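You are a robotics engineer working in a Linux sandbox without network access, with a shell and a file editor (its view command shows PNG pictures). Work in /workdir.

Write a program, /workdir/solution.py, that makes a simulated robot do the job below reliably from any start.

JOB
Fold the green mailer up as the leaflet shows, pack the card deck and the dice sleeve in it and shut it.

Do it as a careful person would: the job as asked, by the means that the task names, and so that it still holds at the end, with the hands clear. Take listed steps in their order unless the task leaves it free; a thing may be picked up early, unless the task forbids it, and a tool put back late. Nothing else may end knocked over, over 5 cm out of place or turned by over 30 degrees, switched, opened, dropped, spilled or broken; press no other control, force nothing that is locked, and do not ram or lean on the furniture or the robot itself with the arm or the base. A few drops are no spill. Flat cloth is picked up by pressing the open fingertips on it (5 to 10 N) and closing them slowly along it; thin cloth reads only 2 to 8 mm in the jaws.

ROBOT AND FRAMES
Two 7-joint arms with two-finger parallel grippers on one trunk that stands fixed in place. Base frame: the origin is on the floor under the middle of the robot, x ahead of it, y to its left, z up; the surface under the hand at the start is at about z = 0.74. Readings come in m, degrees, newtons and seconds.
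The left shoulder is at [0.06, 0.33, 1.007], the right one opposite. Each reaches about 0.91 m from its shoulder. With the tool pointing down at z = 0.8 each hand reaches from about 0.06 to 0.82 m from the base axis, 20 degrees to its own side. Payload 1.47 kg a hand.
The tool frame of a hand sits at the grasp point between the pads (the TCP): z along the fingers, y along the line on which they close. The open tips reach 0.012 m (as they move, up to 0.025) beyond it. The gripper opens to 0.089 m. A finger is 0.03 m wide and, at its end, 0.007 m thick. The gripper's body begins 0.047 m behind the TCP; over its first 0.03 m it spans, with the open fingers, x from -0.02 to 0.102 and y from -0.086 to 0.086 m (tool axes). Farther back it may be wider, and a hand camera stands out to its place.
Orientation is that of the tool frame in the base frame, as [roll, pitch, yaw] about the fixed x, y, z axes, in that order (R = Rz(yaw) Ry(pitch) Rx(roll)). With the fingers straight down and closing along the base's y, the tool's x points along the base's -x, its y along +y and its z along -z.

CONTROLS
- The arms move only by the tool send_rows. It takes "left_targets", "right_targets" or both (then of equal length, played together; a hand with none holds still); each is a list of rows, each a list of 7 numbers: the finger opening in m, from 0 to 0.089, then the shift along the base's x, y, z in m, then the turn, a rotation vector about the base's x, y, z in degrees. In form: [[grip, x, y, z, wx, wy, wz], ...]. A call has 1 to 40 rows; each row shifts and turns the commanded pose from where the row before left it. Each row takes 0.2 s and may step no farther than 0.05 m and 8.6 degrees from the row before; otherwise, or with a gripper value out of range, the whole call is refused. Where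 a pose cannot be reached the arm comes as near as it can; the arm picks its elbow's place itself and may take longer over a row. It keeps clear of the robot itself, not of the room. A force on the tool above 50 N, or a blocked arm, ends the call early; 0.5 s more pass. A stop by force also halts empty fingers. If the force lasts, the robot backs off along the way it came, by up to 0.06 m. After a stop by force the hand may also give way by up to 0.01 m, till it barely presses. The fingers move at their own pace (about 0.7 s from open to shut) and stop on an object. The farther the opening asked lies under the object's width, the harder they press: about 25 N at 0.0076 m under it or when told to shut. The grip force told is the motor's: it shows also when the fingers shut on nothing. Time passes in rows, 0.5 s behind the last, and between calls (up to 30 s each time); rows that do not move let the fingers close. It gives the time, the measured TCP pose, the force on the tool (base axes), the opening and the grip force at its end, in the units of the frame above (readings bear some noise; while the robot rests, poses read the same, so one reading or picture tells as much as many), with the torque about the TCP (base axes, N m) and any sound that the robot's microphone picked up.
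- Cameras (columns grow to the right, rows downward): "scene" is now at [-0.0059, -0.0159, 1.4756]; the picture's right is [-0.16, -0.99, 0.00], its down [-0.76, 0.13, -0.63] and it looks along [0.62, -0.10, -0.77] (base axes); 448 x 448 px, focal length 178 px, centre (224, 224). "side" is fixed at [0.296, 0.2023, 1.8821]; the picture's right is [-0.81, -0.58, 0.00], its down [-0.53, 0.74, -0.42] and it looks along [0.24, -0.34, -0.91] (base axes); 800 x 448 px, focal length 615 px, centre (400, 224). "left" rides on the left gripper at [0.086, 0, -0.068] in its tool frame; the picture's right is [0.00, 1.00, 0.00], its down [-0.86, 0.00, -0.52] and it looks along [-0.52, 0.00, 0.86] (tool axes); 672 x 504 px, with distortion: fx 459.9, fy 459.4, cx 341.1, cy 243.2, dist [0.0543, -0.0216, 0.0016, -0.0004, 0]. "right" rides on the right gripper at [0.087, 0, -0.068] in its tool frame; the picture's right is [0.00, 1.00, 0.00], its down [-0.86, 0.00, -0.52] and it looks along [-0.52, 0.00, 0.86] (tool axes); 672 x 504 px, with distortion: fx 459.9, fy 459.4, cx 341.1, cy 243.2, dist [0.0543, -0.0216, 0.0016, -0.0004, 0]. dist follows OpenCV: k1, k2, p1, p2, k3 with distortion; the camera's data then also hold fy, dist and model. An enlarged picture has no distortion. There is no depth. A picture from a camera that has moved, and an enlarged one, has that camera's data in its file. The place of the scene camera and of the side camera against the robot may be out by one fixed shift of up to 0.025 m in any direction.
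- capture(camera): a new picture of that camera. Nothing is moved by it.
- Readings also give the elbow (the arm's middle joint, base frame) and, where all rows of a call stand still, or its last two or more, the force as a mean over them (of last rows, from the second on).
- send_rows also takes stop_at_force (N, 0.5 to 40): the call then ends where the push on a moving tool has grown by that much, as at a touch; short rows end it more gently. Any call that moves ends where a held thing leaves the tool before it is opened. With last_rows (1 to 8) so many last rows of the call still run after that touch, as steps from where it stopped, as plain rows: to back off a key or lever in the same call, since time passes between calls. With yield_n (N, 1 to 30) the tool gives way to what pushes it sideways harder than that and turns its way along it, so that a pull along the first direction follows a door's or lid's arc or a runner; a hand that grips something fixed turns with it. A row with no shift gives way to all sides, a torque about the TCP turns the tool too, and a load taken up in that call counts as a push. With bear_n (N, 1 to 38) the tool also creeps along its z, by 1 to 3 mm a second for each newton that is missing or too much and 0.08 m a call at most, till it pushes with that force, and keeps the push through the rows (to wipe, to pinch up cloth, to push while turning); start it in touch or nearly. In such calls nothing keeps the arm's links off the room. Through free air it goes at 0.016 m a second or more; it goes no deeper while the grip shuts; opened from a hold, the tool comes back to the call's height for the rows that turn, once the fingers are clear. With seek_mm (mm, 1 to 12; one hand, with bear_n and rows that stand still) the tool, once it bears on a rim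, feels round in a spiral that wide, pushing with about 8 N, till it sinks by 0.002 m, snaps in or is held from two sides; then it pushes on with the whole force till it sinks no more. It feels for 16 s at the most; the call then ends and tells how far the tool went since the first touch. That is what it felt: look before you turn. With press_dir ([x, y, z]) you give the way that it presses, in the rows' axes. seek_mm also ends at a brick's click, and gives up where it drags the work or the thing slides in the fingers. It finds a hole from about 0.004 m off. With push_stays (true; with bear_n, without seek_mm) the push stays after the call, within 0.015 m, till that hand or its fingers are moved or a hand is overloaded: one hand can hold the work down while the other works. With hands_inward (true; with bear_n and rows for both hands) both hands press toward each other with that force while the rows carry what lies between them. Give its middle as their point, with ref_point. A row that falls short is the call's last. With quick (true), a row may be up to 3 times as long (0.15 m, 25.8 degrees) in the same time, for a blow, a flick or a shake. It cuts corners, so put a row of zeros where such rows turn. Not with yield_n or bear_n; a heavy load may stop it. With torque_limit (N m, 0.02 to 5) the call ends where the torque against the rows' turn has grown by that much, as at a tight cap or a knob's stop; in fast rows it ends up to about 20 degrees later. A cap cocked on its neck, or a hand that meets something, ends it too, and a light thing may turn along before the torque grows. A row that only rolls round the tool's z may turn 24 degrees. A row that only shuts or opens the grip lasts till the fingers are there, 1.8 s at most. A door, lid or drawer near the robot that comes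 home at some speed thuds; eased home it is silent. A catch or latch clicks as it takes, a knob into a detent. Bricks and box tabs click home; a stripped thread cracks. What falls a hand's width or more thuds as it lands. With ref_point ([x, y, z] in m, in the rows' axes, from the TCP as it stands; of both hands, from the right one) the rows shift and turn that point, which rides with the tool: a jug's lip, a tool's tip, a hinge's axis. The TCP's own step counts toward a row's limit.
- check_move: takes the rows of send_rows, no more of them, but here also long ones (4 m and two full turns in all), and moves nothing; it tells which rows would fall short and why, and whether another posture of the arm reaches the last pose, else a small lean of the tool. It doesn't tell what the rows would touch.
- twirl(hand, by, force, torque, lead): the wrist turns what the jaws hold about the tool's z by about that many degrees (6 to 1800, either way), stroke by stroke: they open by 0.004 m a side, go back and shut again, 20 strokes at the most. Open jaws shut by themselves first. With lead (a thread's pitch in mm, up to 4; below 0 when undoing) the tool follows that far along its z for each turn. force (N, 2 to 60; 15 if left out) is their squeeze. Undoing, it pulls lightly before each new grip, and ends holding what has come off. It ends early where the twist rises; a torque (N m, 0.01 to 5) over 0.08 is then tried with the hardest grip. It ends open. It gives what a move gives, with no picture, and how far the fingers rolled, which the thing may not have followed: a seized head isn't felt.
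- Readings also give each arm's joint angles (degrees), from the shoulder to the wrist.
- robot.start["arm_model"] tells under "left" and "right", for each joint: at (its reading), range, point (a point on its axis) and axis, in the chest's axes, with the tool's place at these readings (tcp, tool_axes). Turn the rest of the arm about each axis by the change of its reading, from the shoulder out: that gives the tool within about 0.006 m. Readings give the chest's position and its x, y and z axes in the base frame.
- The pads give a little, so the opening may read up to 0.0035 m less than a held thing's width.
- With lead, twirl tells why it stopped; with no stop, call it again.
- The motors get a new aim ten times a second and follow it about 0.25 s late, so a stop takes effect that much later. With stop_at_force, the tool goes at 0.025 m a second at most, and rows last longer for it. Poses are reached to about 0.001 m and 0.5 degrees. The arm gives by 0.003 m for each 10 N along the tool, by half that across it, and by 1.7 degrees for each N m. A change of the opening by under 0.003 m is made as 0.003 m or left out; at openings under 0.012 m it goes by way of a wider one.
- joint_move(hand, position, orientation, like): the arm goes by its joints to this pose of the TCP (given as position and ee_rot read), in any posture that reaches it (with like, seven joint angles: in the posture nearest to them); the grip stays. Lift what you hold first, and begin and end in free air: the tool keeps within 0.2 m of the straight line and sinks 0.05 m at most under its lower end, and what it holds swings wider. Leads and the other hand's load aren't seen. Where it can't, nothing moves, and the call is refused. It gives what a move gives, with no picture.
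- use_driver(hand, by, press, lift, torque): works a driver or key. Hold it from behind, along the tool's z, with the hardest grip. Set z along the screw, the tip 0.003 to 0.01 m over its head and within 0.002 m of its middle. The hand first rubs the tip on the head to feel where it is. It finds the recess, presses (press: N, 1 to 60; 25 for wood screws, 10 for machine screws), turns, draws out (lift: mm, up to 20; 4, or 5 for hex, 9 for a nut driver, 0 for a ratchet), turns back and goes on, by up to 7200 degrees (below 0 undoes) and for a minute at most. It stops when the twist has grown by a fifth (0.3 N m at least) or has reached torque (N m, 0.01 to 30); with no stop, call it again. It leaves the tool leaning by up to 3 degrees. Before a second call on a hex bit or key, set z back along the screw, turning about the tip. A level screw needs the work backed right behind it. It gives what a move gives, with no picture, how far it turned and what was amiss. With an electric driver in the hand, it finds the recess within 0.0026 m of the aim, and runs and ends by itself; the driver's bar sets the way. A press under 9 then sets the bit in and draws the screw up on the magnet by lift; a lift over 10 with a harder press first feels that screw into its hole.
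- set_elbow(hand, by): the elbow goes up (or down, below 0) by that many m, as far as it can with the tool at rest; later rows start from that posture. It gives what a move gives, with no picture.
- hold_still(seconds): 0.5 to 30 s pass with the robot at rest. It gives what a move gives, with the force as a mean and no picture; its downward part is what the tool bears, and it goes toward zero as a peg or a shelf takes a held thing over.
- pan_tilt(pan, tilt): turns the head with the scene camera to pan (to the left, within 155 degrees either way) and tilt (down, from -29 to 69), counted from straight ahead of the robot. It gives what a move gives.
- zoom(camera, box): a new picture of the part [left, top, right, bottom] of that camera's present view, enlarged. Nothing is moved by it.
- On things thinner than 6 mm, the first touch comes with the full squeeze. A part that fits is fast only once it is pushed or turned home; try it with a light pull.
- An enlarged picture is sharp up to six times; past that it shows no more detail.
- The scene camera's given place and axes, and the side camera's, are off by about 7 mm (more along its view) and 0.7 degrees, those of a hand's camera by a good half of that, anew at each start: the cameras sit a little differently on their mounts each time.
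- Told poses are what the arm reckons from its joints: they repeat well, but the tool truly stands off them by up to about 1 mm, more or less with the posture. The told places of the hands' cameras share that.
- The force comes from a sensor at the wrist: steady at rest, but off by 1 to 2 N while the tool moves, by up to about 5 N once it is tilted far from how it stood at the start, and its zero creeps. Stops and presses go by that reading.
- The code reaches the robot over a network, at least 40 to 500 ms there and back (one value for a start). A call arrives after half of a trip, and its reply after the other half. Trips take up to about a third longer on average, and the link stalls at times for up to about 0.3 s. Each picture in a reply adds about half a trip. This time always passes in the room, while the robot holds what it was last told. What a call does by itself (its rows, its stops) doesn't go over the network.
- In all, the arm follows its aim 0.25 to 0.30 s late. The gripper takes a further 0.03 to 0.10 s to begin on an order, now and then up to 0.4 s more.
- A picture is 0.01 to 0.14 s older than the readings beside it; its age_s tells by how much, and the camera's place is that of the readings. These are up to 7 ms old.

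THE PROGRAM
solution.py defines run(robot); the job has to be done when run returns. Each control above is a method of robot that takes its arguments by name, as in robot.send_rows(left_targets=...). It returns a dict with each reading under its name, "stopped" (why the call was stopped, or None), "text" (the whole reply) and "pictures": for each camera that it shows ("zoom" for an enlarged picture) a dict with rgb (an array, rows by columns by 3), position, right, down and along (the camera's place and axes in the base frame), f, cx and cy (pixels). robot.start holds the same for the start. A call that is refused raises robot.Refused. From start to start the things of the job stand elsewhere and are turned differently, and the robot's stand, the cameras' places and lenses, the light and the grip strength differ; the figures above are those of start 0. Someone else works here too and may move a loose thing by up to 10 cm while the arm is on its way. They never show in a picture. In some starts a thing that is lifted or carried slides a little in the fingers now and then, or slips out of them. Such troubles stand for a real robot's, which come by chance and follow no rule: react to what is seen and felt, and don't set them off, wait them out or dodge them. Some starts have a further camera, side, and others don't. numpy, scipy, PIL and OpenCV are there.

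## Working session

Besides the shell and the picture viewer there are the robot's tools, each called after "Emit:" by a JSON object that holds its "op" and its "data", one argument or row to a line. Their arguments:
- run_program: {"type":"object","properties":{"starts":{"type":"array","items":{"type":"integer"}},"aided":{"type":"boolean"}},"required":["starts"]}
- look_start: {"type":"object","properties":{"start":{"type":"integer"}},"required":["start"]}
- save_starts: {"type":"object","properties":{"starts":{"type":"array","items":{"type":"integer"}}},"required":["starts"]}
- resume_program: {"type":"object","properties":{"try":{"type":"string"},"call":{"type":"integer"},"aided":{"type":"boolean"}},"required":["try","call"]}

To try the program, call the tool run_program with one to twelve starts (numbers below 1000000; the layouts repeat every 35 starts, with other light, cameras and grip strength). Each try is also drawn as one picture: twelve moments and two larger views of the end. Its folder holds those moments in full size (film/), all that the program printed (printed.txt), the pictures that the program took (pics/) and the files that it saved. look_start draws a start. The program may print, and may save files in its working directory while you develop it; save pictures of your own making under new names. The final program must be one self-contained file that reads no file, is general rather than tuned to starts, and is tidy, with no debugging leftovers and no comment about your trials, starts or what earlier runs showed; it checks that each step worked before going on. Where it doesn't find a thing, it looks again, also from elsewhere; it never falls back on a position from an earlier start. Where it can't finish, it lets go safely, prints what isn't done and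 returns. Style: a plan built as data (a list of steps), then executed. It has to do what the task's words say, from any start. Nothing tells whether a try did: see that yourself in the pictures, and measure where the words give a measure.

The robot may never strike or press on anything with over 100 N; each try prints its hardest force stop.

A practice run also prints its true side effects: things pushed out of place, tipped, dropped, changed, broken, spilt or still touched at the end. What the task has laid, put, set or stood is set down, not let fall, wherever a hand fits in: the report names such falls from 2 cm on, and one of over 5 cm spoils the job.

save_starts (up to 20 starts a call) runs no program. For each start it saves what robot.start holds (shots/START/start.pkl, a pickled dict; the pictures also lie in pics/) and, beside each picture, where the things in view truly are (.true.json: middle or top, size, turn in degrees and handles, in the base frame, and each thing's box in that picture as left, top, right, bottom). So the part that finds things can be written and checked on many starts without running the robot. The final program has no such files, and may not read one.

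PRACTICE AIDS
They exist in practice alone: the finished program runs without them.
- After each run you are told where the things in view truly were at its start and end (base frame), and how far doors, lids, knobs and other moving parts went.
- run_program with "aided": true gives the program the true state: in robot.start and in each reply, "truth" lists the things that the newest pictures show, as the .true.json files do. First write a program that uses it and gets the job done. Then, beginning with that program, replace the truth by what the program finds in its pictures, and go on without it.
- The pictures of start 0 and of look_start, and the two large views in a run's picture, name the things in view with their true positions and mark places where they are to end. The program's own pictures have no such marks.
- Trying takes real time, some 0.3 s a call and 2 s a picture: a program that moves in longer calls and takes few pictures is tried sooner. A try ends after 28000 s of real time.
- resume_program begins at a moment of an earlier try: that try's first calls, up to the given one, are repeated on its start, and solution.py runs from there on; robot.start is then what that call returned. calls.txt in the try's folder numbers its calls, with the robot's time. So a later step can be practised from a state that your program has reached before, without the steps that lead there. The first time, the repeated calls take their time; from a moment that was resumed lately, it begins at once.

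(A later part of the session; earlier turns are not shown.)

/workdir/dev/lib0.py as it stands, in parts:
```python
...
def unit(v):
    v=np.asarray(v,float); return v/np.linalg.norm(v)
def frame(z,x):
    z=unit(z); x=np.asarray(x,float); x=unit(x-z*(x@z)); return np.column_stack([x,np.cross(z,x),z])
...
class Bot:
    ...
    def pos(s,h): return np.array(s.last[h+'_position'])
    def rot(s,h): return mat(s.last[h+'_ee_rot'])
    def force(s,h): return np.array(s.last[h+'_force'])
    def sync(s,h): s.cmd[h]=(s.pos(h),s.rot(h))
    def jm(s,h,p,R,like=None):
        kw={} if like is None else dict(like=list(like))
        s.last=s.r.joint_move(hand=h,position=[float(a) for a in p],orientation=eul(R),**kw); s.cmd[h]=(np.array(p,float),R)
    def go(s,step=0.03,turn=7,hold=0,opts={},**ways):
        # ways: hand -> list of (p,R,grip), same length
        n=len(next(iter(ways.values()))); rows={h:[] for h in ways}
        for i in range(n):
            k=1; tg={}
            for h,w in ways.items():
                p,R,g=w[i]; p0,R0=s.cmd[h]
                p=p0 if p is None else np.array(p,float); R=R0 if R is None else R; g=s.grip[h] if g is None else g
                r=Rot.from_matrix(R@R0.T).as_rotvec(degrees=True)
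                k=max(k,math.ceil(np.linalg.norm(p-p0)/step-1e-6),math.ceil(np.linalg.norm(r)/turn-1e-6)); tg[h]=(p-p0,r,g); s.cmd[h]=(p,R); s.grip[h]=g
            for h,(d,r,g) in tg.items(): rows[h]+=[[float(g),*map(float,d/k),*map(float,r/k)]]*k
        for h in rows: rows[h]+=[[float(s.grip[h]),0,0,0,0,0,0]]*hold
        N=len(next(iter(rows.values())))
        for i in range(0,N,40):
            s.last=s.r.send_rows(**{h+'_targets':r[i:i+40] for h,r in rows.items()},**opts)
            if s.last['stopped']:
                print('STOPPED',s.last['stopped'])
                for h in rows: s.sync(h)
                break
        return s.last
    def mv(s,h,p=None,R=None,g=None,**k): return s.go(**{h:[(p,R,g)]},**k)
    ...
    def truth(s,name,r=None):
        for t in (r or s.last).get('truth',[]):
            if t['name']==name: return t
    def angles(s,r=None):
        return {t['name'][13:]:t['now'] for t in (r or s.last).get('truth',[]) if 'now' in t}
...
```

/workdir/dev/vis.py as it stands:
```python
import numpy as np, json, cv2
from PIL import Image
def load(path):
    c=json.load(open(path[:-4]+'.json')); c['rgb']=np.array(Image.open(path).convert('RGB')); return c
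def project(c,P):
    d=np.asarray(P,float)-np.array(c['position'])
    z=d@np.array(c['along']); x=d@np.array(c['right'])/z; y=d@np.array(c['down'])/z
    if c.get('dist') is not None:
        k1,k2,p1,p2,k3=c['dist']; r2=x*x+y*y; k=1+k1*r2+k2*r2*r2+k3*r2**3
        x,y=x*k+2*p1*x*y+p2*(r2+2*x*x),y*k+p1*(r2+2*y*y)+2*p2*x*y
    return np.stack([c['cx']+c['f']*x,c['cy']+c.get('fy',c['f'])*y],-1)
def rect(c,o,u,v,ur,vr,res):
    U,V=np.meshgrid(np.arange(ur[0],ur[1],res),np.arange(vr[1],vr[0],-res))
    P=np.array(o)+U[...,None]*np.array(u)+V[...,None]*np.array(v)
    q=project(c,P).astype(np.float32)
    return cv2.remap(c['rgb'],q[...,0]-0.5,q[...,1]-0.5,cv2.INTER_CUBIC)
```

Emit:
{"op": "run_program", "data": {
  "starts": [17]
}}

```text
start 17: the program ran to its end; ended at 40 s after 23 calls; force stops 0; side effects: none; picture: runs/005_start17/film.png
truly, at the start (base frame, m): green mailer middle [0.474, -0.071, 0.741], turned -90.0 degrees; card deck middle [0.562, 0.214, 0.749], turned 42.0 degrees; green mailer inside top [0.478, -0.071, 0.742], turned -90.0 degrees; dice sleeve middle [0.578, -0.377, 0.751], turned 0.0 degrees; green mailer left inner wall middle [0.475, 0.117, 0.741], turned to 0.0 degrees (shut 90.0, open 0.0); green mailer left wall top middle [0.475, 0.084, 0.741], turned to 0.0 degrees (shut 90.0, open 0.0); green mailer left outer wall middle [0.475, 0.051, 0.741], turned to -0.0 degrees (shut 90.0, open 0.0); green mailer left front ear middle [0.392, 0.041, 0.741], turned to -0.0 degrees (shut 90.0, open 0.0); green mailer left back ear middle [0.557, 0.041, 0.741], turned to 0.0 degrees (shut 90.0, open 0.0); green mailer right front ear middle [0.391, -0.182, 0.741], turned to -0.0 degrees (shut 90.0, open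 0.0); green mailer right wall top middle [0.473, -0.226, 0.741], turned to 0.0 degrees (shut 90.0, open 0.0); green mailer right outer wall middle [0.473, -0.193, 0.741], turned to -0.0 degrees (shut 90.0, open 0.0); green mailer right inner wall middle [0.473, -0.259, 0.741], turned to 0.0 degrees (shut 90.0, open 0.0); green mailer front wall middle [0.39, -0.071, 0.741], turned to 0.0 degrees (shut 90.0, open 0.0); green mailer right back ear middle [0.556, -0.183, 0.741], turned to 0.0 degrees (shut 90.0, open 0.0); green mailer left lid wing middle [0.643, 0.034, 0.741], turned to 0.0 degrees (shut 90.0, open 0.0)
truly, at the end (base frame, m): green mailer middle [0.474, -0.071, 0.741], turned -90.0 degrees; card deck middle [0.562, 0.214, 0.749], turned 42.0 degrees; green mailer inside top [0.478, -0.071, 0.742], turned -90.0 degrees; dice sleeve middle [0.578, -0.377, 0.751], turned 0.0 degrees; green mailer right outer wall middle [0.473, -0.193, 0.741], turned to -0.0 degrees (shut 90.0, open 0.0); green mailer right back ear middle [0.556, -0.183, 0.741], turned to 0.0 degrees (shut 90.0, open 0.0); green mailer left outer wall middle [0.475, 0.051, 0.741], turned to -0.0 degrees (shut 90.0, open 0.0); green mailer left back ear middle [0.557, 0.041, 0.741], turned to 0.0 degrees (shut 90.0, open 0.0); green mailer right wall top middle [0.473, -0.226, 0.741], turned to 0.0 degrees (shut 90.0, open 0.0); green mailer back wall middle [0.559, -0.071, 0.741], turned to -0.0 degrees (shut 90.0, open 0.0); green mailer left wall top middle [0.475, 0.084, 0.741], turned to 0.0 degrees (shut 90.0, open 0.0); green mailer right inner wall middle [0.473, -0.259, 0.741], turned to 0.0 degrees (shut 90.0, open 0.0); green mailer right front ear middle [0.391, -0.182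, 0.741], turned to -0.0 degrees (shut 90.0, open 0.0); green mailer left front ear middle [0.392, 0.041, 0.741], turned to -0.0 degrees (shut 90.0, open 0.0); green mailer front wall middle [0.39, -0.071, 0.741], turned to 0.0 degrees (shut 90.0, open 0.0); green mailer left inner wall middle [0.475, 0.117, 0.741], turned to 0.0 degrees (shut 90.0, open 0.0)
truly, parts that move: green mailer left inner wall turns from 90 (shut) to 0 (open) degrees: 0 at the start, 0 to 0 on the way, 0 at the end; green mailer left wall top turns from 90 (shut) to 0 (open) degrees: 0 at the start, 0 to 0 on the way, 0 at the end; green mailer left outer wall turns from 90 (shut) to 0 (open) degrees: -0 at the start, -0 to -0 on the way, -0 at the end; green mailer left front ear turns from 90 (shut) to 0 (open) degrees: -0 at the start, -0 to -0 on the way, -0 at the end; green mailer left back ear turns from 90 (shut) to 0 (open) degrees: 0 at the start, 0 to 0 on the way, 0 at the end; green mailer right front ear turns from 90 (shut) to 0 (open) degrees: -0 at the start, -0 to -0 on the way, -0 at the end; green mailer right wall top turns from 90 (shut) to 0 (open) degrees: 0 at the start, 0 to 0 on the way, 0 at the end; green mailer right outer wall turns from 90 (shut) to 0 (open) degrees: -0 at the start, -0 to -0 on the way, -0 at the end
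=[4.2000e-01 2.0000e-04 1.1204e+00] e=[0.  0.2 0.4] F=[-0.1  0.9 -0.9] g=0.0885
 t 26.6 | l p=[0.35   0.5002 0.9998] e=[ 0.   0.2 -0.2] F=[-0.1 -0.2  0.2] g=0.0889 | r p=[4.2000e-01 2.0000e-04 1.1203e+00] e=[0.  0.2 0.3] F=[-0.1  0.9 -1. ] g=0.0399
 t 29.2 | l p=[0.35   0.5002 0.9998] e=[ 0.   0.2 -0.2] F=[-0.1  0.   0. ] g=0.0889 | r p=[4.2000e-01 2.0000e-04 1.1203e+00] e=[0.  0.2 0.3] F=[-0.1  0.8 -1.1] g=0.0
time_s: 29.2
left_position: [0.35, 0.5002, 0.9998]
left_ee_rot: [179.9, -0.1, 179.8]
left_force: [-0.1, 0.0, 0.0]
left_mean force: [-0.07, -0.12, 0.09]
left_wrist_torque: [0.01, -0.01, 0.0]
left_opening: 0.0889
left_grip_force: 0.1
left_joint angles: [-114.7, -67.2, 54.0, 132.5, 48.7, 97.8, 102.2]
left_elbow: [0.2059, 0.1131, 1.1489]
right_position: [0.42, 0.0002, 1.1203]
right_ee_rot: [-90.3, -50.2, 0.1]
right_force: [-0.1, 0.8, -1.1]
right_mean force: [-0.09, 0.85, -0.94]
right_wrist_torque: [0.16, 0.02, -0.01]
right_opening: 0.0
right_grip_force: 16.9
right_joint angles: [24.5, -12.7, -8.1, 138.4, 98.4, 75.4, -87.3]
right_elbow: [0.05, -0.3431, 1.3039]
right joints allow a turn about the tool's z of: [260.0, -80.0]
chest position: [-0.0001, 0.0001, 1.0071]
chest axes: [[1.0, 0.0, 0.0], [0.0, 1.0, 0.0], [0.0, 0.0, 1.0]]
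head pan, tilt: [0.0, 40.0]
left hand would fall short: row 16, 17, 18, 19, 20, 21, 22 (row 16: joint 7 at its end (1 is at the shoulder); short by 0.009 m and 0.0 degrees; no clear posture reaches the last pose from here; it does with the tool turned by [-30.0, 0.0, 0.0] degrees about the base axes)
time_s: 39.4
left_position: [0.4997, -0.0115, 0.8501]
left_ee_rot: [179.8, 0.2, -180.0]
left_force: [-0.2, -0.2, 0.0]
left_wrist_torque: [0.03, -0.02, 0.01]
left_opening: 0.0
left_grip_force: 10.6
left_joint angles: [-85.5, -92.8, 74.9, 99.3, 90.1, 105.1, 175.5]
left_elbow: [0.0868, 0.0339, 1.0069]
left hand out of reach, approached as far as the arm can: row 16 (row 16: joint 7 at its end (1 is at the shoulder); short by 0.009 m and 0.0 degrees)
right_position: [0.4999, -0.1499, 0.8496]
right_ee_rot: [-179.9, -0.3, 179.9]
right_force: [0.0, -0.1, -0.3]
right_wrist_torque: [0.01, 0.01, 0.0]
right_opening: 0.0
right_grip_force: 16.3
right_joint angles: [-33.5, 19.3, 58.0, 124.1, -22.2, 48.0, -141.5]
right_elbow: [0.1871, -0.3608, 1.2739]
left joints allow a turn about the tool's z of: [350.0, 0.0]
chest position: [-0.0001, 0.0001, 1.0071]
chest axes: [[1.0, -0.0001, 0.0], [0.0001, 1.0, 0.0], [0.0, 0.0, 1.0]]
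head pan, tilt: [0.0, 40.0]
```

```bash
cd /workdir; head -22 runs/005_start17/printed.txt | cut -c1-200; ls runs/005_start17/pics | grep png | tr '\n' ' '; cat > /tmp/a.py <<'E'
import sys,glob; sys.path.insert(0,'/workdir/dev')
from vis import *
from lib0 import *
f=sorted(glob.glob('runs/005_start17/pics/*zoom.png'))
p=np.array([0.42,0.0,1.12]); d=unit(p-np.array([0,0,1.47])); up=unit(np.cross(d,[0,1,0]))
ims=[]
for i,x in enumerate(f):
    R=frame([0,1,0],d if i<4 else up)
    c=load(x); big=i%4==3
    ur=(-0.32,0.04) if big else (-0.14,0.04); vr=(-0.18,0.18) if big else (-0.09,0.09); res=0.001 if big else 0.0005
    res*=0.95
    m=rect(c,p,R[:,2],R[:,1] if i<4 else R[:,0],ur,vr,res)
    m=(255*(m/255.)**0.6).astype('uint8')[:378,:378].copy()
    st=20 if big else 10
    for k in range(-320,41,st):
        for j in range(-180,181,st):
            cv2.circle(m,(int((k/1000-ur[0])/res),int((vr[1]-j/1000)/res)),1,(255,0,0) if k==0 or j==0 else (255,255,0),-1) if (k%(5*st)==0 or j%(5*st)==0) else None
    ims.append(m)
Image.fromarray(np.vstack([np.hstack(ims[:4]),np.hstack(ims[4:])])).save('/tmp/m.png')
E
python3 /tmp/a.py
```

```text
time_s: 5.8
left_position: [0.3498, 0.5005, 0.9995]
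left_ee_rot: [179.9, -0.2, 179.9]
left_force: [0.1, -0.3, 0.0]
left_wrist_torque: [0.04, 0.02, 0.0]
left_opening: 0.0889
left_grip_force: 0.0
left_joint angles: [-114.8, -67.2, 54.1, 132.5, 48.7, 97.8, 102.2]
left_elbow: [0.207, 0.1141, 1.1492]
right_position: [0.411, -0.2118, 1.0631]
right_ee_rot: [-179.9, 0.1, -180.0]
right_force: [0.2, 0.0, -0.1]
right_wrist_torque: [0.0, 0.03, 0.0]
right_opening: 0.0889
right_grip_force: 0.0
right_joint angles: [78.9, -33.8, -45.4, 121.0, -23.5, 84.6, -138.8]
right_elbow: [0.0709, -0.4669, 1.271]
chest position: [-0.0001, 0.0001, 1.0071]
chest axes: [[1.0, 0.0, 0.0], [0.0, 1.0, 0.0001], [0.0, -0.0001, 1.0]]
head pan, tilt: [-0.9, 50.2]
 t 12.8 | l p=[0.35   0.5002 0.9998] e=[ 0.   0.2 -0.2] F=[-0.1  0.   0. ] g=0.0889 | r p=[ 4.2030e-01 -3.0000e-04  1.1199e+00] e=[ 0.3 -0.3 -0.1] F=[-0.2  0.8 -0.8] g=0.0889
 t 15.4 | l p=[0.35   0.5002 0.9998] e=[ 0.   0.2 -0.2] F=[ 0.  -0.2  0.1] g=0.0889 | r p=[ 4.2030e-01 -3.0000e-04  1.1199e+00] e=[ 0.3 -0.3 -0.1] F=[-0.2  0.7 -0.8] g=0.0395
000_left.png 000_right.png 000_scene.png 000_side.png 007_zoom.png 009_zoom.png 012_zoom.png 013_zoom.png 017_zoom.png 019_zoom.png 022_zoom.png 023_zoom.png 029_side.png 
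```

View /tmp/m.png

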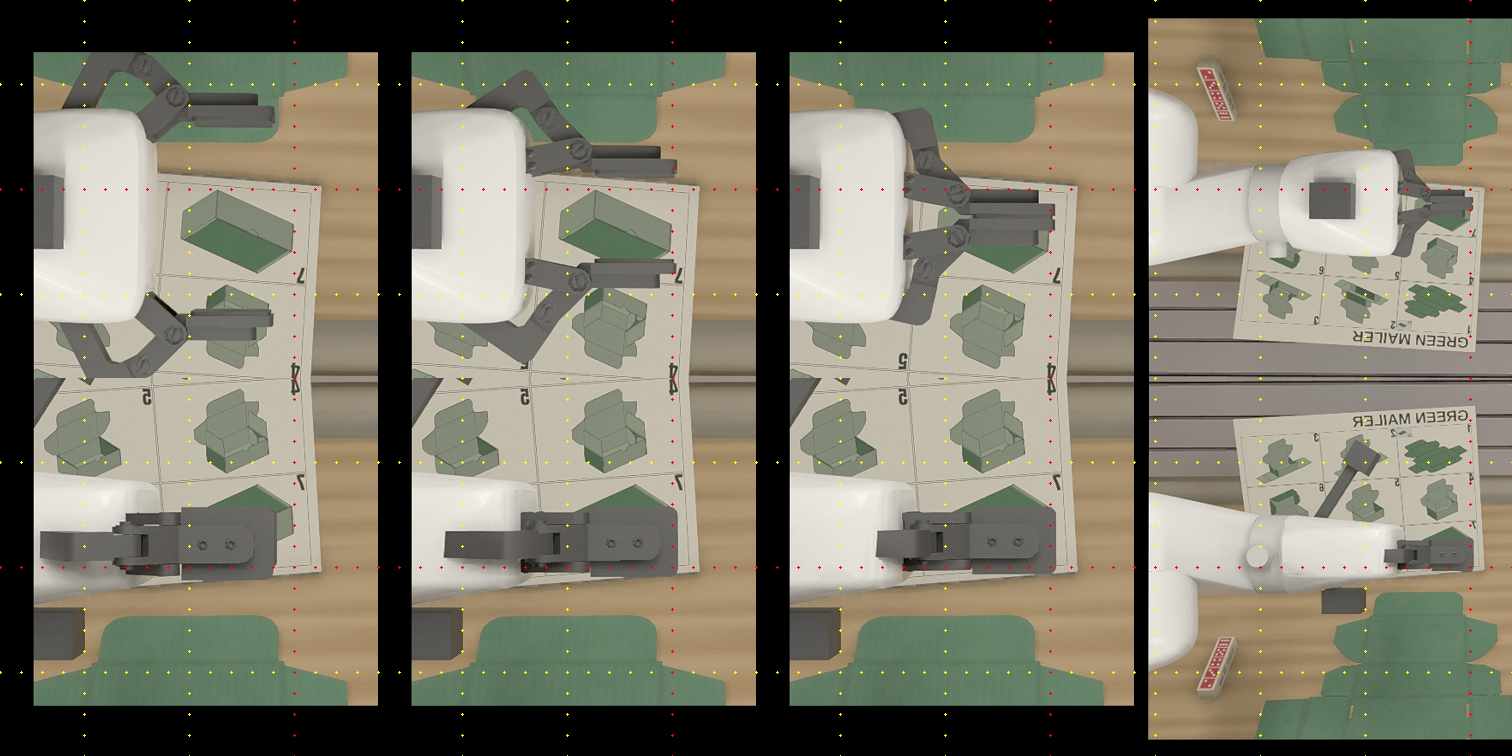

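```bash
cd /workdir
cat >> dev/lib0.py <<'E'
np.set_printoptions(suppress=True,precision=4,linewidth=200)
Z=np.array([0,0,1.])
def tipz(g): return 0.055*math.sqrt(1-((g/2-0.009)/0.055)**2)-0.0299
class Kin:
    def __init__(s,start,h):
        m=start['arm_model'][h]; c=np.array(start['chest position']); A=np.array(start['chest axes']).T
        s.at=np.radians(m['at']); s.lim=np.radians(m['range']); s.pt=np.array(m['point'])@A.T+c
        s.ax=np.array([unit(a) for a in np.array(m['axis'])@A.T]); s.tcp=A@np.array(m['tcp'])+c; s.R=Rot.from_matrix(A@np.array(m['tool_axes']).T).as_matrix()
        s.h=h
    def fk(s,q):
        R=np.eye(3); t=np.zeros(3); P=[];W=[]
        for i in range(7):
            P.append(R@s.pt[i]+t); W.append(R@s.ax[i])
            a=s.ax[i]; K=np.array([[0,-a[2],a[1]],[a[2],0,-a[0]],[-a[1],a[0],0]]); d=q[i]-s.at[i]
            Ri=np.eye(3)+math.sin(d)*K+(1-math.cos(d))*K@K
            t=t+R@(s.pt[i]-Ri@s.pt[i]); R=R@Ri
        return R@s.tcp+t,R@s.R,np.array(P),np.array(W)
    def ik(s,p,R,q,it=80,bias=0.1):
        q=np.array(q,float)
        for k in range(it):
            pp,RR,P,W=s.fk(q); e=np.r_[p-pp,0.3*Rot.from_matrix(R@RR.T).as_rotvec()]
            J=np.vstack([np.cross(W,pp-P).T,0.3*W.T]); Ji=J.T@np.linalg.inv(J@J.T+1e-4*np.eye(6))
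            g=np.zeros(7); g[2]=-q[2]
            d=Ji@e+(bias if k<it-15 else 0)*(g-Ji@(J@g)); d*=min(1,0.4/(np.abs(d).max()+1e-9))
            q=np.clip(q+d,s.lim[:,0]+0.05,s.lim[:,1]-0.05)
        return q,np.linalg.norm(e)
    def best(s,p,R):
        out=[]; w=p-R[:,2]*0.25-s.pt[0]; a=math.atan2(w[1],w[0])*np.sign(s.ax[0][2])
        for q7 in(-2,0,2):
            for q5 in(-1,0,1):
                q,e=s.ik(p,R,[a,0.2,0,1.6,q5,1.2,q7])
                if e<2e-3: out.append((abs(q[2])+0.3*abs(q[4])+0.1*abs(q[6])+(q[5]<0),q))
        return np.degrees(min(out,key=lambda t:t[0])[1]) if out else None
class Bot2(Bot):
    def __init__(s,robot):
        super().__init__(robot); s.kin={h:Kin(robot.start,h) for h in('left','right')} if 'arm_model' in robot.start else {h:Kin(START17,h) for h in('left','right')}
    def jmb(s,h,p,R):
        q=s.kin[h].best(np.array(p,float),R); s.jm(h,p,R,like=None if q is None else [float(a) for a in q])
        print('jm',h,None if q is None else np.round(q),s.last[h+'_joint angles'])
    def box(s,cam=None):
        if cam: s.last=dict(s.last,truth=s.r.capture(camera=cam)['truth'])
        m=s.truth('green mailer'); c=np.array(m['centre']); a=math.radians(m['yaw']); c[2]=0.74
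        s.o=c; s.u=np.array([math.cos(a),math.sin(a),0]); s.v=np.cross(Z,s.u); s.B=np.column_stack([s.u,s.v,Z]); return m
    def P(s,u,v,z): return s.o+s.B@np.array([u,v,z])/1000
    def D(s,*d): return s.B@np.array(d,float)
    def tip(s,h): return s.B.T@(s.pos(h)+s.rot(h)[:,2]*tipz(s.last[h+'_opening'])-s.o)*1000
    def T(s,tip,z,x,g=0.0):
        R=frame(s.D(*z),s.D(*x)); return (s.P(*tip)-R[:,2]*tipz(g),R,g)
    def rep(s,tag,h,names=()):
        A=s.angles(); m=s.truth('green mailer')
        print(f"{tag:10s} t={s.last['time_s']} tip={np.round(s.tip(h),1)} F={np.round(s.B.T@np.array(s.last.get(h+'_mean force',s.force(h))),1)} g={s.last[h+'_opening']*1000:.1f}",{k:v for k,v in A.items() if k in names or abs(v)>0.5},m and (m['centre'],m['yaw'],m['tilt']),[k for k in s.last if 'reach' in k or 'sound' in k or 'heard' in k])
E
python3 - <<'E'
import pickle
st=pickle.load(open('/workdir/shots/17/start.pkl','rb'))
print(st.keys())
open('/workdir/dev/lib0.py','a').write('START17='+repr({k:st[k] for k in('arm_model','chest position','chest axes')})+'\n')
E
cat > dev/e1.py <<'E'
def run(robot):
    b=Bot2(robot); b.box()
    L,Rr='left','right'
    dn=(0,0,-1)
    b.jmb(L,*b.T((-50,10,200),(0.3,0,-1),(-1,0,0))[:2])
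    b.jmb(Rr,*b.T((235,0,200),dn,(0,1,0))[:2])
    b.go(left=[b.T((-50,10,20),(0.3,0,-1),(-1,0,0))],right=[b.T((235,0,15),dn,(0,1,0))],hold=3)
    b.rep('above',L); b.rep('above',Rr)
    b.go(left=[b.T((-50,10,-5),(0.3,0,-1),(-1,0,0))],opts=dict(stop_at_force=4),step=0.002); b.rep('touchL',L)
    b.go(left=[(None,None,None)],hold=4,opts=dict(bear_n=15,push_stays=True)); b.rep('bear',L); print(b.last['text'][-900:])
    b.go(right=[b.T((235,0,-5),dn,(0,1,0))],opts=dict(stop_at_force=2),step=0.001); b.rep('touchR',Rr)
    b.go(right=[(None,None,None)],hold=2); b.rep('rest',Rr)
    for i in range(4):
        b.mv(Rr,b.cmd[Rr][0]+Z*0.0003,hold=2); b.rep('up',Rr)
        if b.last['right_mean force'][2]<0.7: break
    b.go(right=[(b.cmd[Rr][0]-b.u*0.02,None,None)],opts=dict(stop_at_force=4),step=0.001); b.rep('edge',Rr)
    b.go(right=[(None,None,None)],hold=2); b.rep('rest',Rr); b.rep('rest',L)
    robot.zoom(camera='side',box=[300,120,560,380])
    for i in range(8):
        b.mv(Rr,b.cmd[Rr][0]+Z*0.003-b.u*0.0003*(i+1),hold=2,step=0.001); b.rep('lift',Rr)
    robot.capture(camera='right')
    b.box('scene'); b.rep('end',Rr)
E
cat dev/lib0.py dev/e1.py > solution.py
```

```text
dict_keys(['stopped', 'text', 'time_s', 'left_position', 'left_ee_rot', 'left_force', 'left_wrist_torque', 'left_opening', 'left_grip_force', 'left_joint angles', 'left_elbow', 'right_position', 'right_ee_rot', 'right_force', 'right_wrist_torque', 'right_opening', 'right_grip_force', 'right_joint angles', 'right_elbow', 'chest position', 'chest axes', 'head pan, tilt', 'pictures', 'arm_model'])
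```

Emit:
{"op": "run_program", "data": {
  "starts": [17],
  "aided": true
}}

```text
start 17: the program ran to its end; ended at 47 s after 21 calls; force stops 0; side effects: mo box is still touched; picture: runs/006_start17/film.png
truly, at the start (base frame, m): green mailer middle [0.474, -0.071, 0.741], turned -90.0 degrees; card deck middle [0.562, 0.214, 0.749], turned 42.0 degrees; green mailer inside top [0.478, -0.071, 0.742], turned -90.0 degrees; dice sleeve middle [0.578, -0.377, 0.751], turned 0.0 degrees; green mailer left inner wall middle [0.475, 0.117, 0.741], turned to 0.0 degrees (shut 90.0, open 0.0); green mailer left wall top middle [0.475, 0.084, 0.741], turned to 0.0 degrees (shut 90.0, open 0.0); green mailer left outer wall middle [0.475, 0.051, 0.741], turned to -0.0 degrees (shut 90.0, open 0.0); green mailer left front ear middle [0.392, 0.041, 0.741], turned to -0.0 degrees (shut 90.0, open 0.0); green mailer left back ear middle [0.557, 0.041, 0.741], turned to 0.0 degrees (shut 90.0, open 0.0); green mailer right front ear middle [0.391, -0.182, 0.741], turned to -0.0 degrees (shut 90.0, open 0.0); green mailer right wall top middle [0.473, -0.226, 0.741], turned to 0.0 degrees (shut 90.0, open 0.0); green mailer right outer wall middle [0.473, -0.193, 0.741], turned to -0.0 degrees (shut 90.0, open 0.0); green mailer right inner wall middle [0.473, -0.259, 0.741], turned to 0.0 degrees (shut 90.0, open 0.0); green mailer front wall middle [0.39, -0.071, 0.741], turned to 0.0 degrees (shut 90.0, open 0.0); green mailer right back ear middle [0.556, -0.183, 0.741], turned to 0.0 degrees (shut 90.0, open 0.0); green mailer left lid wing middle [0.643, 0.034, 0.741], turned to 0.0 degrees (shut 90.0, open 0.0)
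truly, at the end (base frame, m): green mailer middle [0.477, -0.074, 0.741], turned -90.0 degrees; card deck middle [0.562, 0.214, 0.749], turned 42.0 degrees; green mailer inside top [0.481, -0.074, 0.742], turned -90.0 degrees; dice sleeve middle [0.578, -0.377, 0.751], turned 0.0 degrees; green mailer right inner wall middle [0.476, -0.262, 0.741], turned to 0.0 degrees (shut 90.0, open 0.0); green mailer left outer wall middle [0.477, 0.048, 0.741], turned to 0.0 degrees (shut 90.0, open 0.0); green mailer right wall top middle [0.476, -0.229, 0.741], turned to -0.0 degrees (shut 90.0, open 0.0); green mailer left back ear middle [0.56, 0.038, 0.741], turned to 0.0 degrees (shut 90.0, open 0.0); green mailer back wall middle [0.561, -0.074, 0.741], turned to 0.0 degrees (shut 90.0, open 0.0); green mailer right outer wall middle [0.476, -0.196, 0.741], turned to 0.0 degrees (shut 90.0, open 0.0); green mailer left wall top middle [0.477, 0.081, 0.741], turned to -0.0 degrees (shut 90.0, open 0.0); green mailer left front ear middle [0.394, 0.038, 0.741], turned to 0.0 degrees (shut 90.0, open 0.0); green mailer front wall middle [0.393, -0.074, 0.741], turned to 0.0 degrees (shut 90.0, open 0.0); green mailer left inner wall middle [0.477, 0.114, 0.741], turned to -0.0 degrees (shut 90.0, open 0.0); green mailer right front ear middle [0.393, -0.186, 0.741], turned to 0.0 degrees (shut 90.0, open 0.0); green mailer right back ear middle [0.559, -0.186, 0.741], turned to 0.0 degrees (shut 90.0, open 0.0)
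truly, parts that move: green mailer left inner wall turns from 90 (shut) to 0 (open) degrees: 0 at the start, 0 to 0 on the way, -0 at the end; green mailer left wall top turns from 90 (shut) to 0 (open) degrees: 0 at the start, 0 to 0 on the way, -0 at the end; green mailer left outer wall turns from 90 (shut) to 0 (open) degrees: -0 at the start, -0 to -0 on the way, 0 at the end; green mailer left front ear turns from 90 (shut) to 0 (open) degrees: -0 at the start, -0 to -0 on the way, 0 at the end; green mailer left back ear turns from 90 (shut) to 0 (open) degrees: 0 at the start, 0 to 0 on the way, 0 at the end; green mailer right front ear turns from 90 (shut) to 0 (open) degrees: -0 at the start, -0 to -0 on the way, 0 at the end; green mailer right wall top turns from 90 (shut) to 0 (open) degrees: 0 at the start, 0 to 0 on the way, -0 at the end; green mailer right outer wall turns from 90 (shut) to 0 (open) degrees: -0 at the start, -0 to -0 on the way, 0 at the end
]
right_position: [0.4733, -0.306, 0.7799]
right_ee_rot: [179.9, 0.0, 0.0]
right_force: [-0.2, -0.2, -0.1]
right_mean force: [0.04, -0.07, -0.09]
right_wrist_torque: [0.02, -0.03, 0.0]
right_opening: 0.0
right_grip_force: 16.2
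right_joint angles: [5.0, 10.0, -1.6, 140.6, 0.4, 29.5, 3.1]
right_elbow: [0.162, -0.3232, 1.2861]
left joints allow a turn about the tool's z of: [340.0, -90.0]
chest position: [-0.0004, 0.0002, 1.0071]
chest axes: [[1.0, 0.0, 0.0003], [0.0, 1.0, -0.0001], [-0.0003, 0.0001, 1.0]]
head pan, tilt: [-0.9, 50.2]
STOPPED stopped in row 18 (right hand): the force on the tool changed by as much as was asked; the commanded pose now lies on the row's line, as far along as the tool got
touchR     t=21.8 tip=[234.8  -0.8  -1. ] F=[-0.1  0.1 -0.2] g=0.0 {} ([0.476, -0.074, 0.741], -90.0, 0) []
rest       t=23.2 tip=[234.9  -0.8  -0.9] F=[-0.   0.1 -0.1] g=0.0 {} ([0.476, -0.074, 0.741], -90.0, 0) []
up         t=24.6 tip=[234.9  -0.8  -0.9] F=[-0.   0.1 -0.1] g=0.0 {} ([0.477, -0.074, 0.741], -90.0, 0) []
STOPPED stopped in row 13 (right hand): the force on the tool changed by as much as was asked; the commanded pose now lies on the row's line, as far along as the tool got
edge       t=27.9 tip=[224.5  -0.3   0.9] F=[ 0.4 -0.6  1.8] g=0.0 {} ([0.477, -0.074, 0.741], -90.0, 0) []
rest       t=29.3 tip=[224.7  -0.2   0.7] F=[-0.7 -0.9  3. ] g=0.0 {} ([0.477, -0.074, 0.741], -90.0, 0) []
rest       t=29.3 tip=[-47.2  12.8   5.8] F=[-4.5 -3.  14.7] g=0.0 {} ([0.477, -0.074, 0.741], -90.0, 0) []
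lift       t=31.7 tip=[224.5  -0.7   2.2] F=[ 0.1  0.2 -0.2] g=0.0 {} ([0.477, -0.074, 0.741], -90.0, 0) []
lift       t=33.7 tip=[224.3  -0.3   5.8] F=[ 0.   0.2 -0.2] g=0.0 {} ([0.477, -0.074, 0.741], -90.0, 0) []
lift       t=35.8 tip=[222.9  -0.8   8.5] F=[ 0.2  0.  -0.3] g=0.0 {} ([0.477, -0.074, 0.741], -90.0, 0) []
lift       t=37.9 tip=[222.1  -0.4  11.9] F=[-0.1  0.2 -0.2] g=0.0 {} ([0.477, -0.074, 0.741], -90.0, 0) []
lift       t=39.9 tip=[220.8  -0.5  15.4] F=[-0.1  0.1 -0.3] g=0.0 {} ([0.477, -0.074, 0.741], -90.0, 0) []
lift       t=41.9 tip=[218.7  -0.8  18. ] F=[ 0.   0.2 -0.2] g=0.0 {} ([0.477, -0.074, 0.741], -90.0, 0) []
lift       t=43.9 tip=[216.3  -0.6  21.3] F=[ 0.1  0.3 -0.4] g=0.0 {} ([0.477, -0.074, 0.741], -90.0, 0) []
lift       t=45.9 tip=[214.2  -0.5  24.6] F=[-0.1  0.2 -0.3] g=0.0 {} ([0.477, -0.074, 0.741], -90.0, 0) []
end        t=45.9 tip=[211.2  -3.5  24.6] F=[-0.1  0.2 -0.3] g=0.0 {} ([0.477, -0.074, 0.741], -90.0, 0) []
```

```bash
cd /workdir; cat $(ls -d runs/* | tail -1)/printed.txt | cut -c1-220 | grep -v '^[a-z_ ]*: \['
```

```text
jm left [ 34.   8.   0. 111.  17.  53. 115.] [37.7, 8.2, -3.7, 110.8, 17.9, 53.0, 114.2]
jm right [  3. -10.  -0. 128.   0.  62.   3.] [5.2, -10.2, -1.8, 128.3, -0.5, 61.8, 3.6]
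above      t=12.8 tip=[-49.9  10.4  19.8] F=[-0.1  0.3 -0.5] g=0.0 {} ([0.474, -0.071, 0.741], -90.0, 0) []
above      t=12.8 tip=[235.   -0.5  15.2] F=[ 0.1  0.2 -0.3] g=0.0 {} ([0.474, -0.071, 0.741], -90.0, 0) []
STOPPED stopped in row 10 (left hand): the force on the tool changed by as much as was asked; the commanded pose now lies on the row's line, as far along as the tool got
touchL     t=15.5 tip=[-49.9  10.1   6.4] F=[-0.5  0.1  0.2] g=0.0 {} ([0.474, -0.071, 0.741], -90.0, 0) []
bear       t=17.3 tip=[-47.5  12.6   5.8] F=[-4.1 -2.8 12.5] g=0.0 {} ([0.476, -0.073, 0.741], -90.0, 0) []
time_s: 17.3
left_still pressing with: 15
left_opening: 0.0
left_grip_force: 14.2
right_opening: 0.0
right_grip_force: 16.2
left joints allow a turn about the tool's z of: [340.0, -90.0]
head pan, tilt: [-0.9, 50.2]
STOPPED stopped in row 18 (right hand): the force on the tool changed by as much as was asked; the commanded pose now lies on the row's line, as far along as the tool got
touchR     t=21.8 tip=[234.8  -0.8  -1. ] F=[-0.1  0.1 -0.2] g=0.0 {} ([0.476, -0.074, 0.741], -90.0, 0) []
rest       t=23.2 tip=[234.9  -0.8  -0.9] F=[-0.   0.1 -0.1] g=0.0 {} ([0.476, -0.074, 0.741], -90.0, 0) []
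up         t=24.6 tip=[234.9  -0.8  -0.9] F=[-0.   0.1 -0.1] g=0.0 {} ([0.477, -0.074, 0.741], -90.0, 0) []
STOPPED stopped in row 13 (right hand): the force on the tool changed by as much as was asked; the commanded pose now lies on the row's line, as far along as the tool got
edge       t=27.9 tip=[224.5  -0.3   0.9] F=[ 0.4 -0.6  1.8] g=0.0 {} ([0.477, -0.074, 0.741], -90.0, 0) []
rest       t=29.3 tip=[224.7  -0.2   0.7] F=[-0.7 -0.9  3. ] g=0.0 {} ([0.477, -0.074, 0.741], -90.0, 0) []
rest       t=29.3 tip=[-47.2  12.8   5.8] F=[-4.5 -3.  14.7] g=0.0 {} ([0.477, -0.074, 0.741], -90.0, 0) []
lift       t=31.7 tip=[224.5  -0.7   2.2] F=[ 0.1  0.2 -0.2] g=0.0 {} ([0.477, -0.074, 0.741], -90.0, 0) []
lift       t=33.7 tip=[224.3  -0.3   5.8] F=[ 0.   0.2 -0.2] g=0.0 {} ([0.477, -0.074, 0.741], -90.0, 0) []
lift       t=35.8 tip=[222.9  -0.8   8.5] F=[ 0.2  0.  -0.3] g=0.0 {} ([0.477, -0.074, 0.741], -90.0, 0) []
lift       t=37.9 tip=[222.1  -0.4  11.9] F=[-0.1  0.2 -0.2] g=0.0 {} ([0.477, -0.074, 0.741], -90.0, 0) []
lift       t=39.9 tip=[220.8  -0.5  15.4] F=[-0.1  0.1 -0.3] g=0.0 {} ([0.477, -0.074, 0.741], -90.0, 0) []
lift       t=41.9 tip=[218.7  -0.8  18. ] F=[ 0.   0.2 -0.2] g=0.0 {} ([0.477, -0.074, 0.741], -90.0, 0) []
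lift       t=43.9 tip=[216.3  -0.6  21.3] F=[ 0.1  0.3 -0.4] g=0.0 {} ([0.477, -0.074, 0.741], -90.0, 0) []
lift       t=45.9 tip=[214.2  -0.5  24.6] F=[-0.1  0.2 -0.3] g=0.0 {} ([0.477, -0.074, 0.741], -90.0, 0) []
end        t=45.9 tip=[211.2  -3.5  24.6] F=[-0.1  0.2 -0.3] g=0.0 {} ([0.477, -0.074, 0.741], -90.0, 0) []
```

```bash
cd /workdir; cat >> dev/vis.py <<'E'
def ray(c,px):
    px=np.atleast_2d(np.array(px,float)); K=np.array([[c['f'],0,c['cx']],[0,c.get('fy',c['f']),c['cy']],[0,0,1]])
    n=cv2.undistortPoints(px[:,None],K,np.array(c.get('dist') or [0]*5,float))[:,0]
    return n[:,:1]*np.array(c['right'])+n[:,1:]*np.array(c['down'])+np.array(c['along'])
def onz(c,px,z):
    d=ray(c,px); p=np.array(c['position']); return p+d*((z-p[2])/d[:,2:])
E
python3 - <<'E'
import sys; sys.path.insert(0,'/workdir/dev')
from vis import *
c=load('/workdir/runs/004_start17/pics/007_right.png'); print(onz(c,[[10,41],[660,47]],0.74))
E
cat >> dev/lib0.py <<'E'
import builtins
_log=open('log.txt','w')
def print(*a): builtins.print(*a,file=_log,flush=True)
E
sed -i "s/print('STOPPED',s.last\['stopped'\])/print('STOPPED',s.last['stopped'][:70])/" dev/lib0.py
cat > dev/e1.py <<'E'
def run(robot):
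    b=Bot2(robot); b.box()
    L,Rr='left','right'
    dn=(0,0,-1)
    b.jmb(L,*b.T((-40,30,200),dn,(-1,0,0))[:2])
    b.go(left=[b.T((-40,30,10),dn,(-1,0,0))],hold=3)
    b.go(left=[b.T((-40,30,-5),dn,(-1,0,0))],opts=dict(stop_at_force=3),step=0.002); b.rep('touchL',L)
    b.go(left=[(None,None,None)],hold=3,opts=dict(bear_n=6)); b.rep('bear',L); b.sync(L)
    b.go(left=[(b.cmd[L][0]-b.v*0.07,None,None)],opts=dict(bear_n=6),step=0.008); b.rep('drag',L);b.sync(L)
    b.go(left=[(None,None,None)],hold=3,opts=dict(bear_n=20,push_stays=True)); b.rep('bear',L)
    b.box('side')
    t=(0,1,-1)
    b.jmb(Rr,*b.T((45,-130,150),t,(1,0,0))[:2])
    b.go(right=[b.T((45,-130,-20),t,(1,0,0)),b.T((45,-105,-15),t,(1,0,0))]); b.rep('under',Rr)
    def arc(a,r=45):
        a=math.radians(a); n=np.array([-math.sin(a),-math.cos(a)]); e=np.array([-math.cos(a),math.sin(a)])
        return e*r+n*12+np.array([-53.5,0])
    def to(a,r=45):
        q=arc(a,r); tl=45 if a<130 else 45
        return b.T((45,q[0],q[1]),t,(1,0,0))
    cur=10
    for top in (20,45,70,90,110):
        b.go(right=[to(a) for a in list(range(cur,top,10))+[top]],hold=2,step=0.01); b.rep(f'at{top}',Rr)
        if top==90: robot.zoom(camera='side',box=[300,120,560,380]); robot.zoom(camera='scene',box=[170,170,320,320])
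        lo=max(10,top-80)
        b.go(right=[to(a) for a in list(range(top,lo,-10))+[lo]],hold=2,step=0.01); b.rep(f'back{lo}',Rr); cur=lo
    b.last=robot.hold_still(seconds=10); b.rep('wait',Rr)
    robot.capture(camera='right')
    b.box('scene'); b.rep('end',Rr)
E
cat dev/lib0.py dev/e1.py > solution.py
cat > dev/last.sh <<'E'
#!/bin/bash
d=$(ls -d /workdir/runs/* | tail -1); echo $d; cat $d/log.txt | cut -c1-${1:-230}; tail -5 $d/printed.txt | cut -c1-300
E
chmod +x dev/last.sh
```

```text
[[ 0.32861418 -0.36818229  0.74      ]
 [ 0.33018673 -0.07979916  0.74      ]]
```

Emit:
{"op": "run_program", "data": {
  "starts": [17],
  "aided": true
}}

```text
start 17: the program ran to its end; ended at 60 s after 24 calls; force stops 0; side effects: mo box is still touched; picture: runs/007_start17/film.png
truly, at the start (base frame, m): green mailer middle [0.474, -0.071, 0.741], turned -90.0 degrees; card deck middle [0.562, 0.214, 0.749], turned 42.0 degrees; green mailer inside top [0.478, -0.071, 0.742], turned -90.0 degrees; dice sleeve middle [0.578, -0.377, 0.751], turned 0.0 degrees; green mailer left inner wall middle [0.475, 0.117, 0.741], turned to 0.0 degrees (shut 90.0, open 0.0); green mailer left wall top middle [0.475, 0.084, 0.741], turned to 0.0 degrees (shut 90.0, open 0.0); green mailer left outer wall middle [0.475, 0.051, 0.741], turned to -0.0 degrees (shut 90.0, open 0.0); green mailer left front ear middle [0.392, 0.041, 0.741], turned to -0.0 degrees (shut 90.0, open 0.0); green mailer left back ear middle [0.557, 0.041, 0.741], turned to 0.0 degrees (shut 90.0, open 0.0); green mailer right front ear middle [0.391, -0.182, 0.741], turned to -0.0 degrees (shut 90.0, open 0.0); green mailer right wall top middle [0.473, -0.226, 0.741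], turned to 0.0 degrees (shut 90.0, open 0.0); green mailer right outer wall middle [0.473, -0.193, 0.741], turned to -0.0 degrees (shut 90.0, open 0.0); green mailer right inner wall middle [0.473, -0.259, 0.741], turned to 0.0 degrees (shut 90.0, open 0.0); green mailer front wall middle [0.39, -0.071, 0.741], turned to 0.0 degrees (shut 90.0, open 0.0); green mailer right back ear middle [0.556, -0.183, 0.741], turned to 0.0 degrees (shut 90.0, open 0.0); green mailer left lid wing middle [0.643, 0.034, 0.741], turned to 0.0 degrees (shut 90.0, open 0.0)
truly, at the end (base frame, m): green mailer middle [0.418, -0.075, 0.741], turned -88.0 degrees; card deck middle [0.562, 0.214, 0.749], turned 42.0 degrees; green mailer inside top [0.422, -0.075, 0.742], turned -88.0 degrees; dice sleeve middle [0.578, -0.377, 0.751], turned 0.0 degrees; green mailer back wall middle [0.503, -0.072, 0.741], turned to 0.0 degrees (shut 90.0, open 0.0); green mailer front wall middle [0.334, -0.079, 0.741], turned to 0.1 degrees (shut 90.0, open 0.0); green mailer left outer wall middle [0.413, 0.047, 0.741], turned to 0.0 degrees (shut 90.0, open 0.0); green mailer right front ear middle [0.34, -0.191, 0.741], turned to 0.0 degrees (shut 90.0, open 0.0); green mailer left back ear middle [0.496, 0.04, 0.741], turned to 0.0 degrees (shut 90.0, open 0.0); green mailer left wall top middle [0.412, 0.08, 0.741], turned to -0.0 degrees (shut 90.0, open 0.0); green mailer left front ear middle [0.331, 0.033, 0.741], turned to 0.0 degrees (shut 90.0, open 0.0); green mailer left inner wall middle [0.41, 0.113, 0.741], turned to -0.0 degrees (shut 90.0, open 0.0); green mailer lid middle [0.586, -0.068, 0.741], turned to -0.0 degrees (shut 90.0, open 0.0); green mailer left lid wing middle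 [0.582, 0.038, 0.741], turned to 0.0 degrees (shut 90.0, open 0.0); green mailer right outer wall middle [0.423, -0.197, 0.741], turned to 0.0 degrees (shut 90.0, open 0.0); green mailer right back ear middle [0.506, -0.184, 0.741], turned to 0.0 degrees (shut 90.0, open 0.0)
truly, parts that move: green mailer left inner wall turns from 90 (shut) to 0 (open) degrees: 0 at the start, 0 to 0 on the way, -0 at the end; green mailer left wall top turns from 90 (shut) to 0 (open) degrees: 0 at the start, 0 to 0 on the way, -0 at the end; green mailer left outer wall turns from 90 (shut) to 0 (open) degrees: -0 at the start, -0 to -0 on the way, 0 at the end; green mailer left front ear turns from 90 (shut) to 0 (open) degrees: -0 at the start, -0 to -0 on the way, 0 at the end; green mailer left back ear turns from 90 (shut) to 0 (open) degrees: 0 at the start, 0 to 0 on the way, 0 at the end; green mailer right front ear turns from 90 (shut) to 0 (open) degrees: -0 at the start, -0 to -0 on the way, 0 at the end; green mailer right wall top turns from 90 (shut) to 0 (open) degrees: 0 at the start, 0 to 0 on the way, 0 at the end; green mailer right outer wall turns from 90 (shut) to 0 (open) degrees: -0 at the start, -0 to -0 on the way, 0 at the end
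```

```bash
cd /workdir; dev/last.sh
```

```text
/workdir/runs/007_start17
jm left [ 39.  20.  -0.  92.   0.  69. 129.] [40.9, 19.9, -2.2, 91.6, 0.7, 68.5, 128.8]
STOPPED stopped in row 7 (left hand): the force on the tool changed by as much
touchL     t=11.3 tip=[-40.   30.2   2. ] F=[0.1 0.4 0.6] g=0.0 {} ([0.474, -0.071, 0.741], -90.0, 0) []
bear       t=13.0 tip=[-39.4  31.    1.8] F=[-1.2 -1.5  5.7] g=0.0 {} ([0.475, -0.072, 0.741], -90.0, 0) []
drag       t=15.6 tip=[-39.3 -37.7   2. ] F=[0.1 1.7 6.2] g=0.0 {} ([0.418, -0.075, 0.741], -87.0, 0) []
bear       t=17.1 tip=[-39.2 -37.8   1.6] F=[-4.6 -2.8 18.6] g=0.0 {} ([0.418, -0.075, 0.741], -87.0, 0) []
jm right [  66.  -49.   -1.  176.  -60.   47. -167.] [65.8, -49.4, -0.1, 176.4, -59.8, 46.8, -166.6]
under      t=21.7 tip=[  44.6 -129.9   -4.2] F=[-0.4  0.3 -0.2] g=0.0 {} ([0.418, -0.075, 0.741], -88.0, 0) ['right hand out of reach, approached as far as the arm can']
at20       t=23.6 tip=[  44.9 -125.    14.5] F=[-0.3  0.3 -0.2] g=0.0 {} ([0.418, -0.075, 0.741], -88.0, 0) []
back10     t=25.2 tip=[  44.8 -125.7    6.6] F=[-0.4  0.4 -0.2] g=0.0 {} ([0.418, -0.075, 0.741], -88.0, 0) []
at45       t=27.4 tip=[  45.  -119.    33.4] F=[-0.3  0.4 -0.1] g=0.0 {} ([0.418, -0.075, 0.741], -88.0, 0) []
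back10     t=29.6 tip=[  45.3 -125.5    6.5] F=[-0.3  0.5 -0.2] g=0.0 {} ([0.418, -0.075, 0.741], -88.0, 0) []
at70       t=32.3 tip=[  45.2 -105.8   48.5] F=[-0.2  0.5 -0.2] g=0.0 {} ([0.418, -0.075, 0.741], -88.0, 0) []
back10     t=34.9 tip=[  44.9 -125.8    6.5] F=[-0.3  0.5 -0.2] g=0.0 {} ([0.418, -0.075, 0.741], -88.0, 0) []
at90       t=38.0 tip=[ 45.  -91.2  54.9] F=[-0.4  0.5 -0.2] g=0.0 {} ([0.418, -0.075, 0.741], -88.0, 0) []
back10     t=41.7 tip=[  44.7 -125.3    6.4] F=[-0.3  0.5 -0.2] g=0.0 {} ([0.418, -0.075, 0.741], -88.0, 0) []
at110      t=45.1 tip=[ 45.6 -74.9  57.1] F=[-0.4  0.6 -0.1] g=0.0 {} ([0.418, -0.075, 0.741], -88.0, 0) []
back30     t=48.1 tip=[  44.7 -124.1   22.9] F=[-0.2  0.6 -0.2] g=0.0 {} ([0.418, -0.075, 0.741], -88.0, 0) []
wait       t=58.9 tip=[  44.7 -124.1   22.9] F=[-0.2  0.6 -0. ] g=0.0 {} ([0.418, -0.075, 0.741], -88.0, 0) []
end        t=58.9 tip=[  46.8 -123.3   22.9] F=[-0.2  0.6 -0. ] g=0.0 {} ([0.418, -0.075, 0.741], -88.0, 0) []
```

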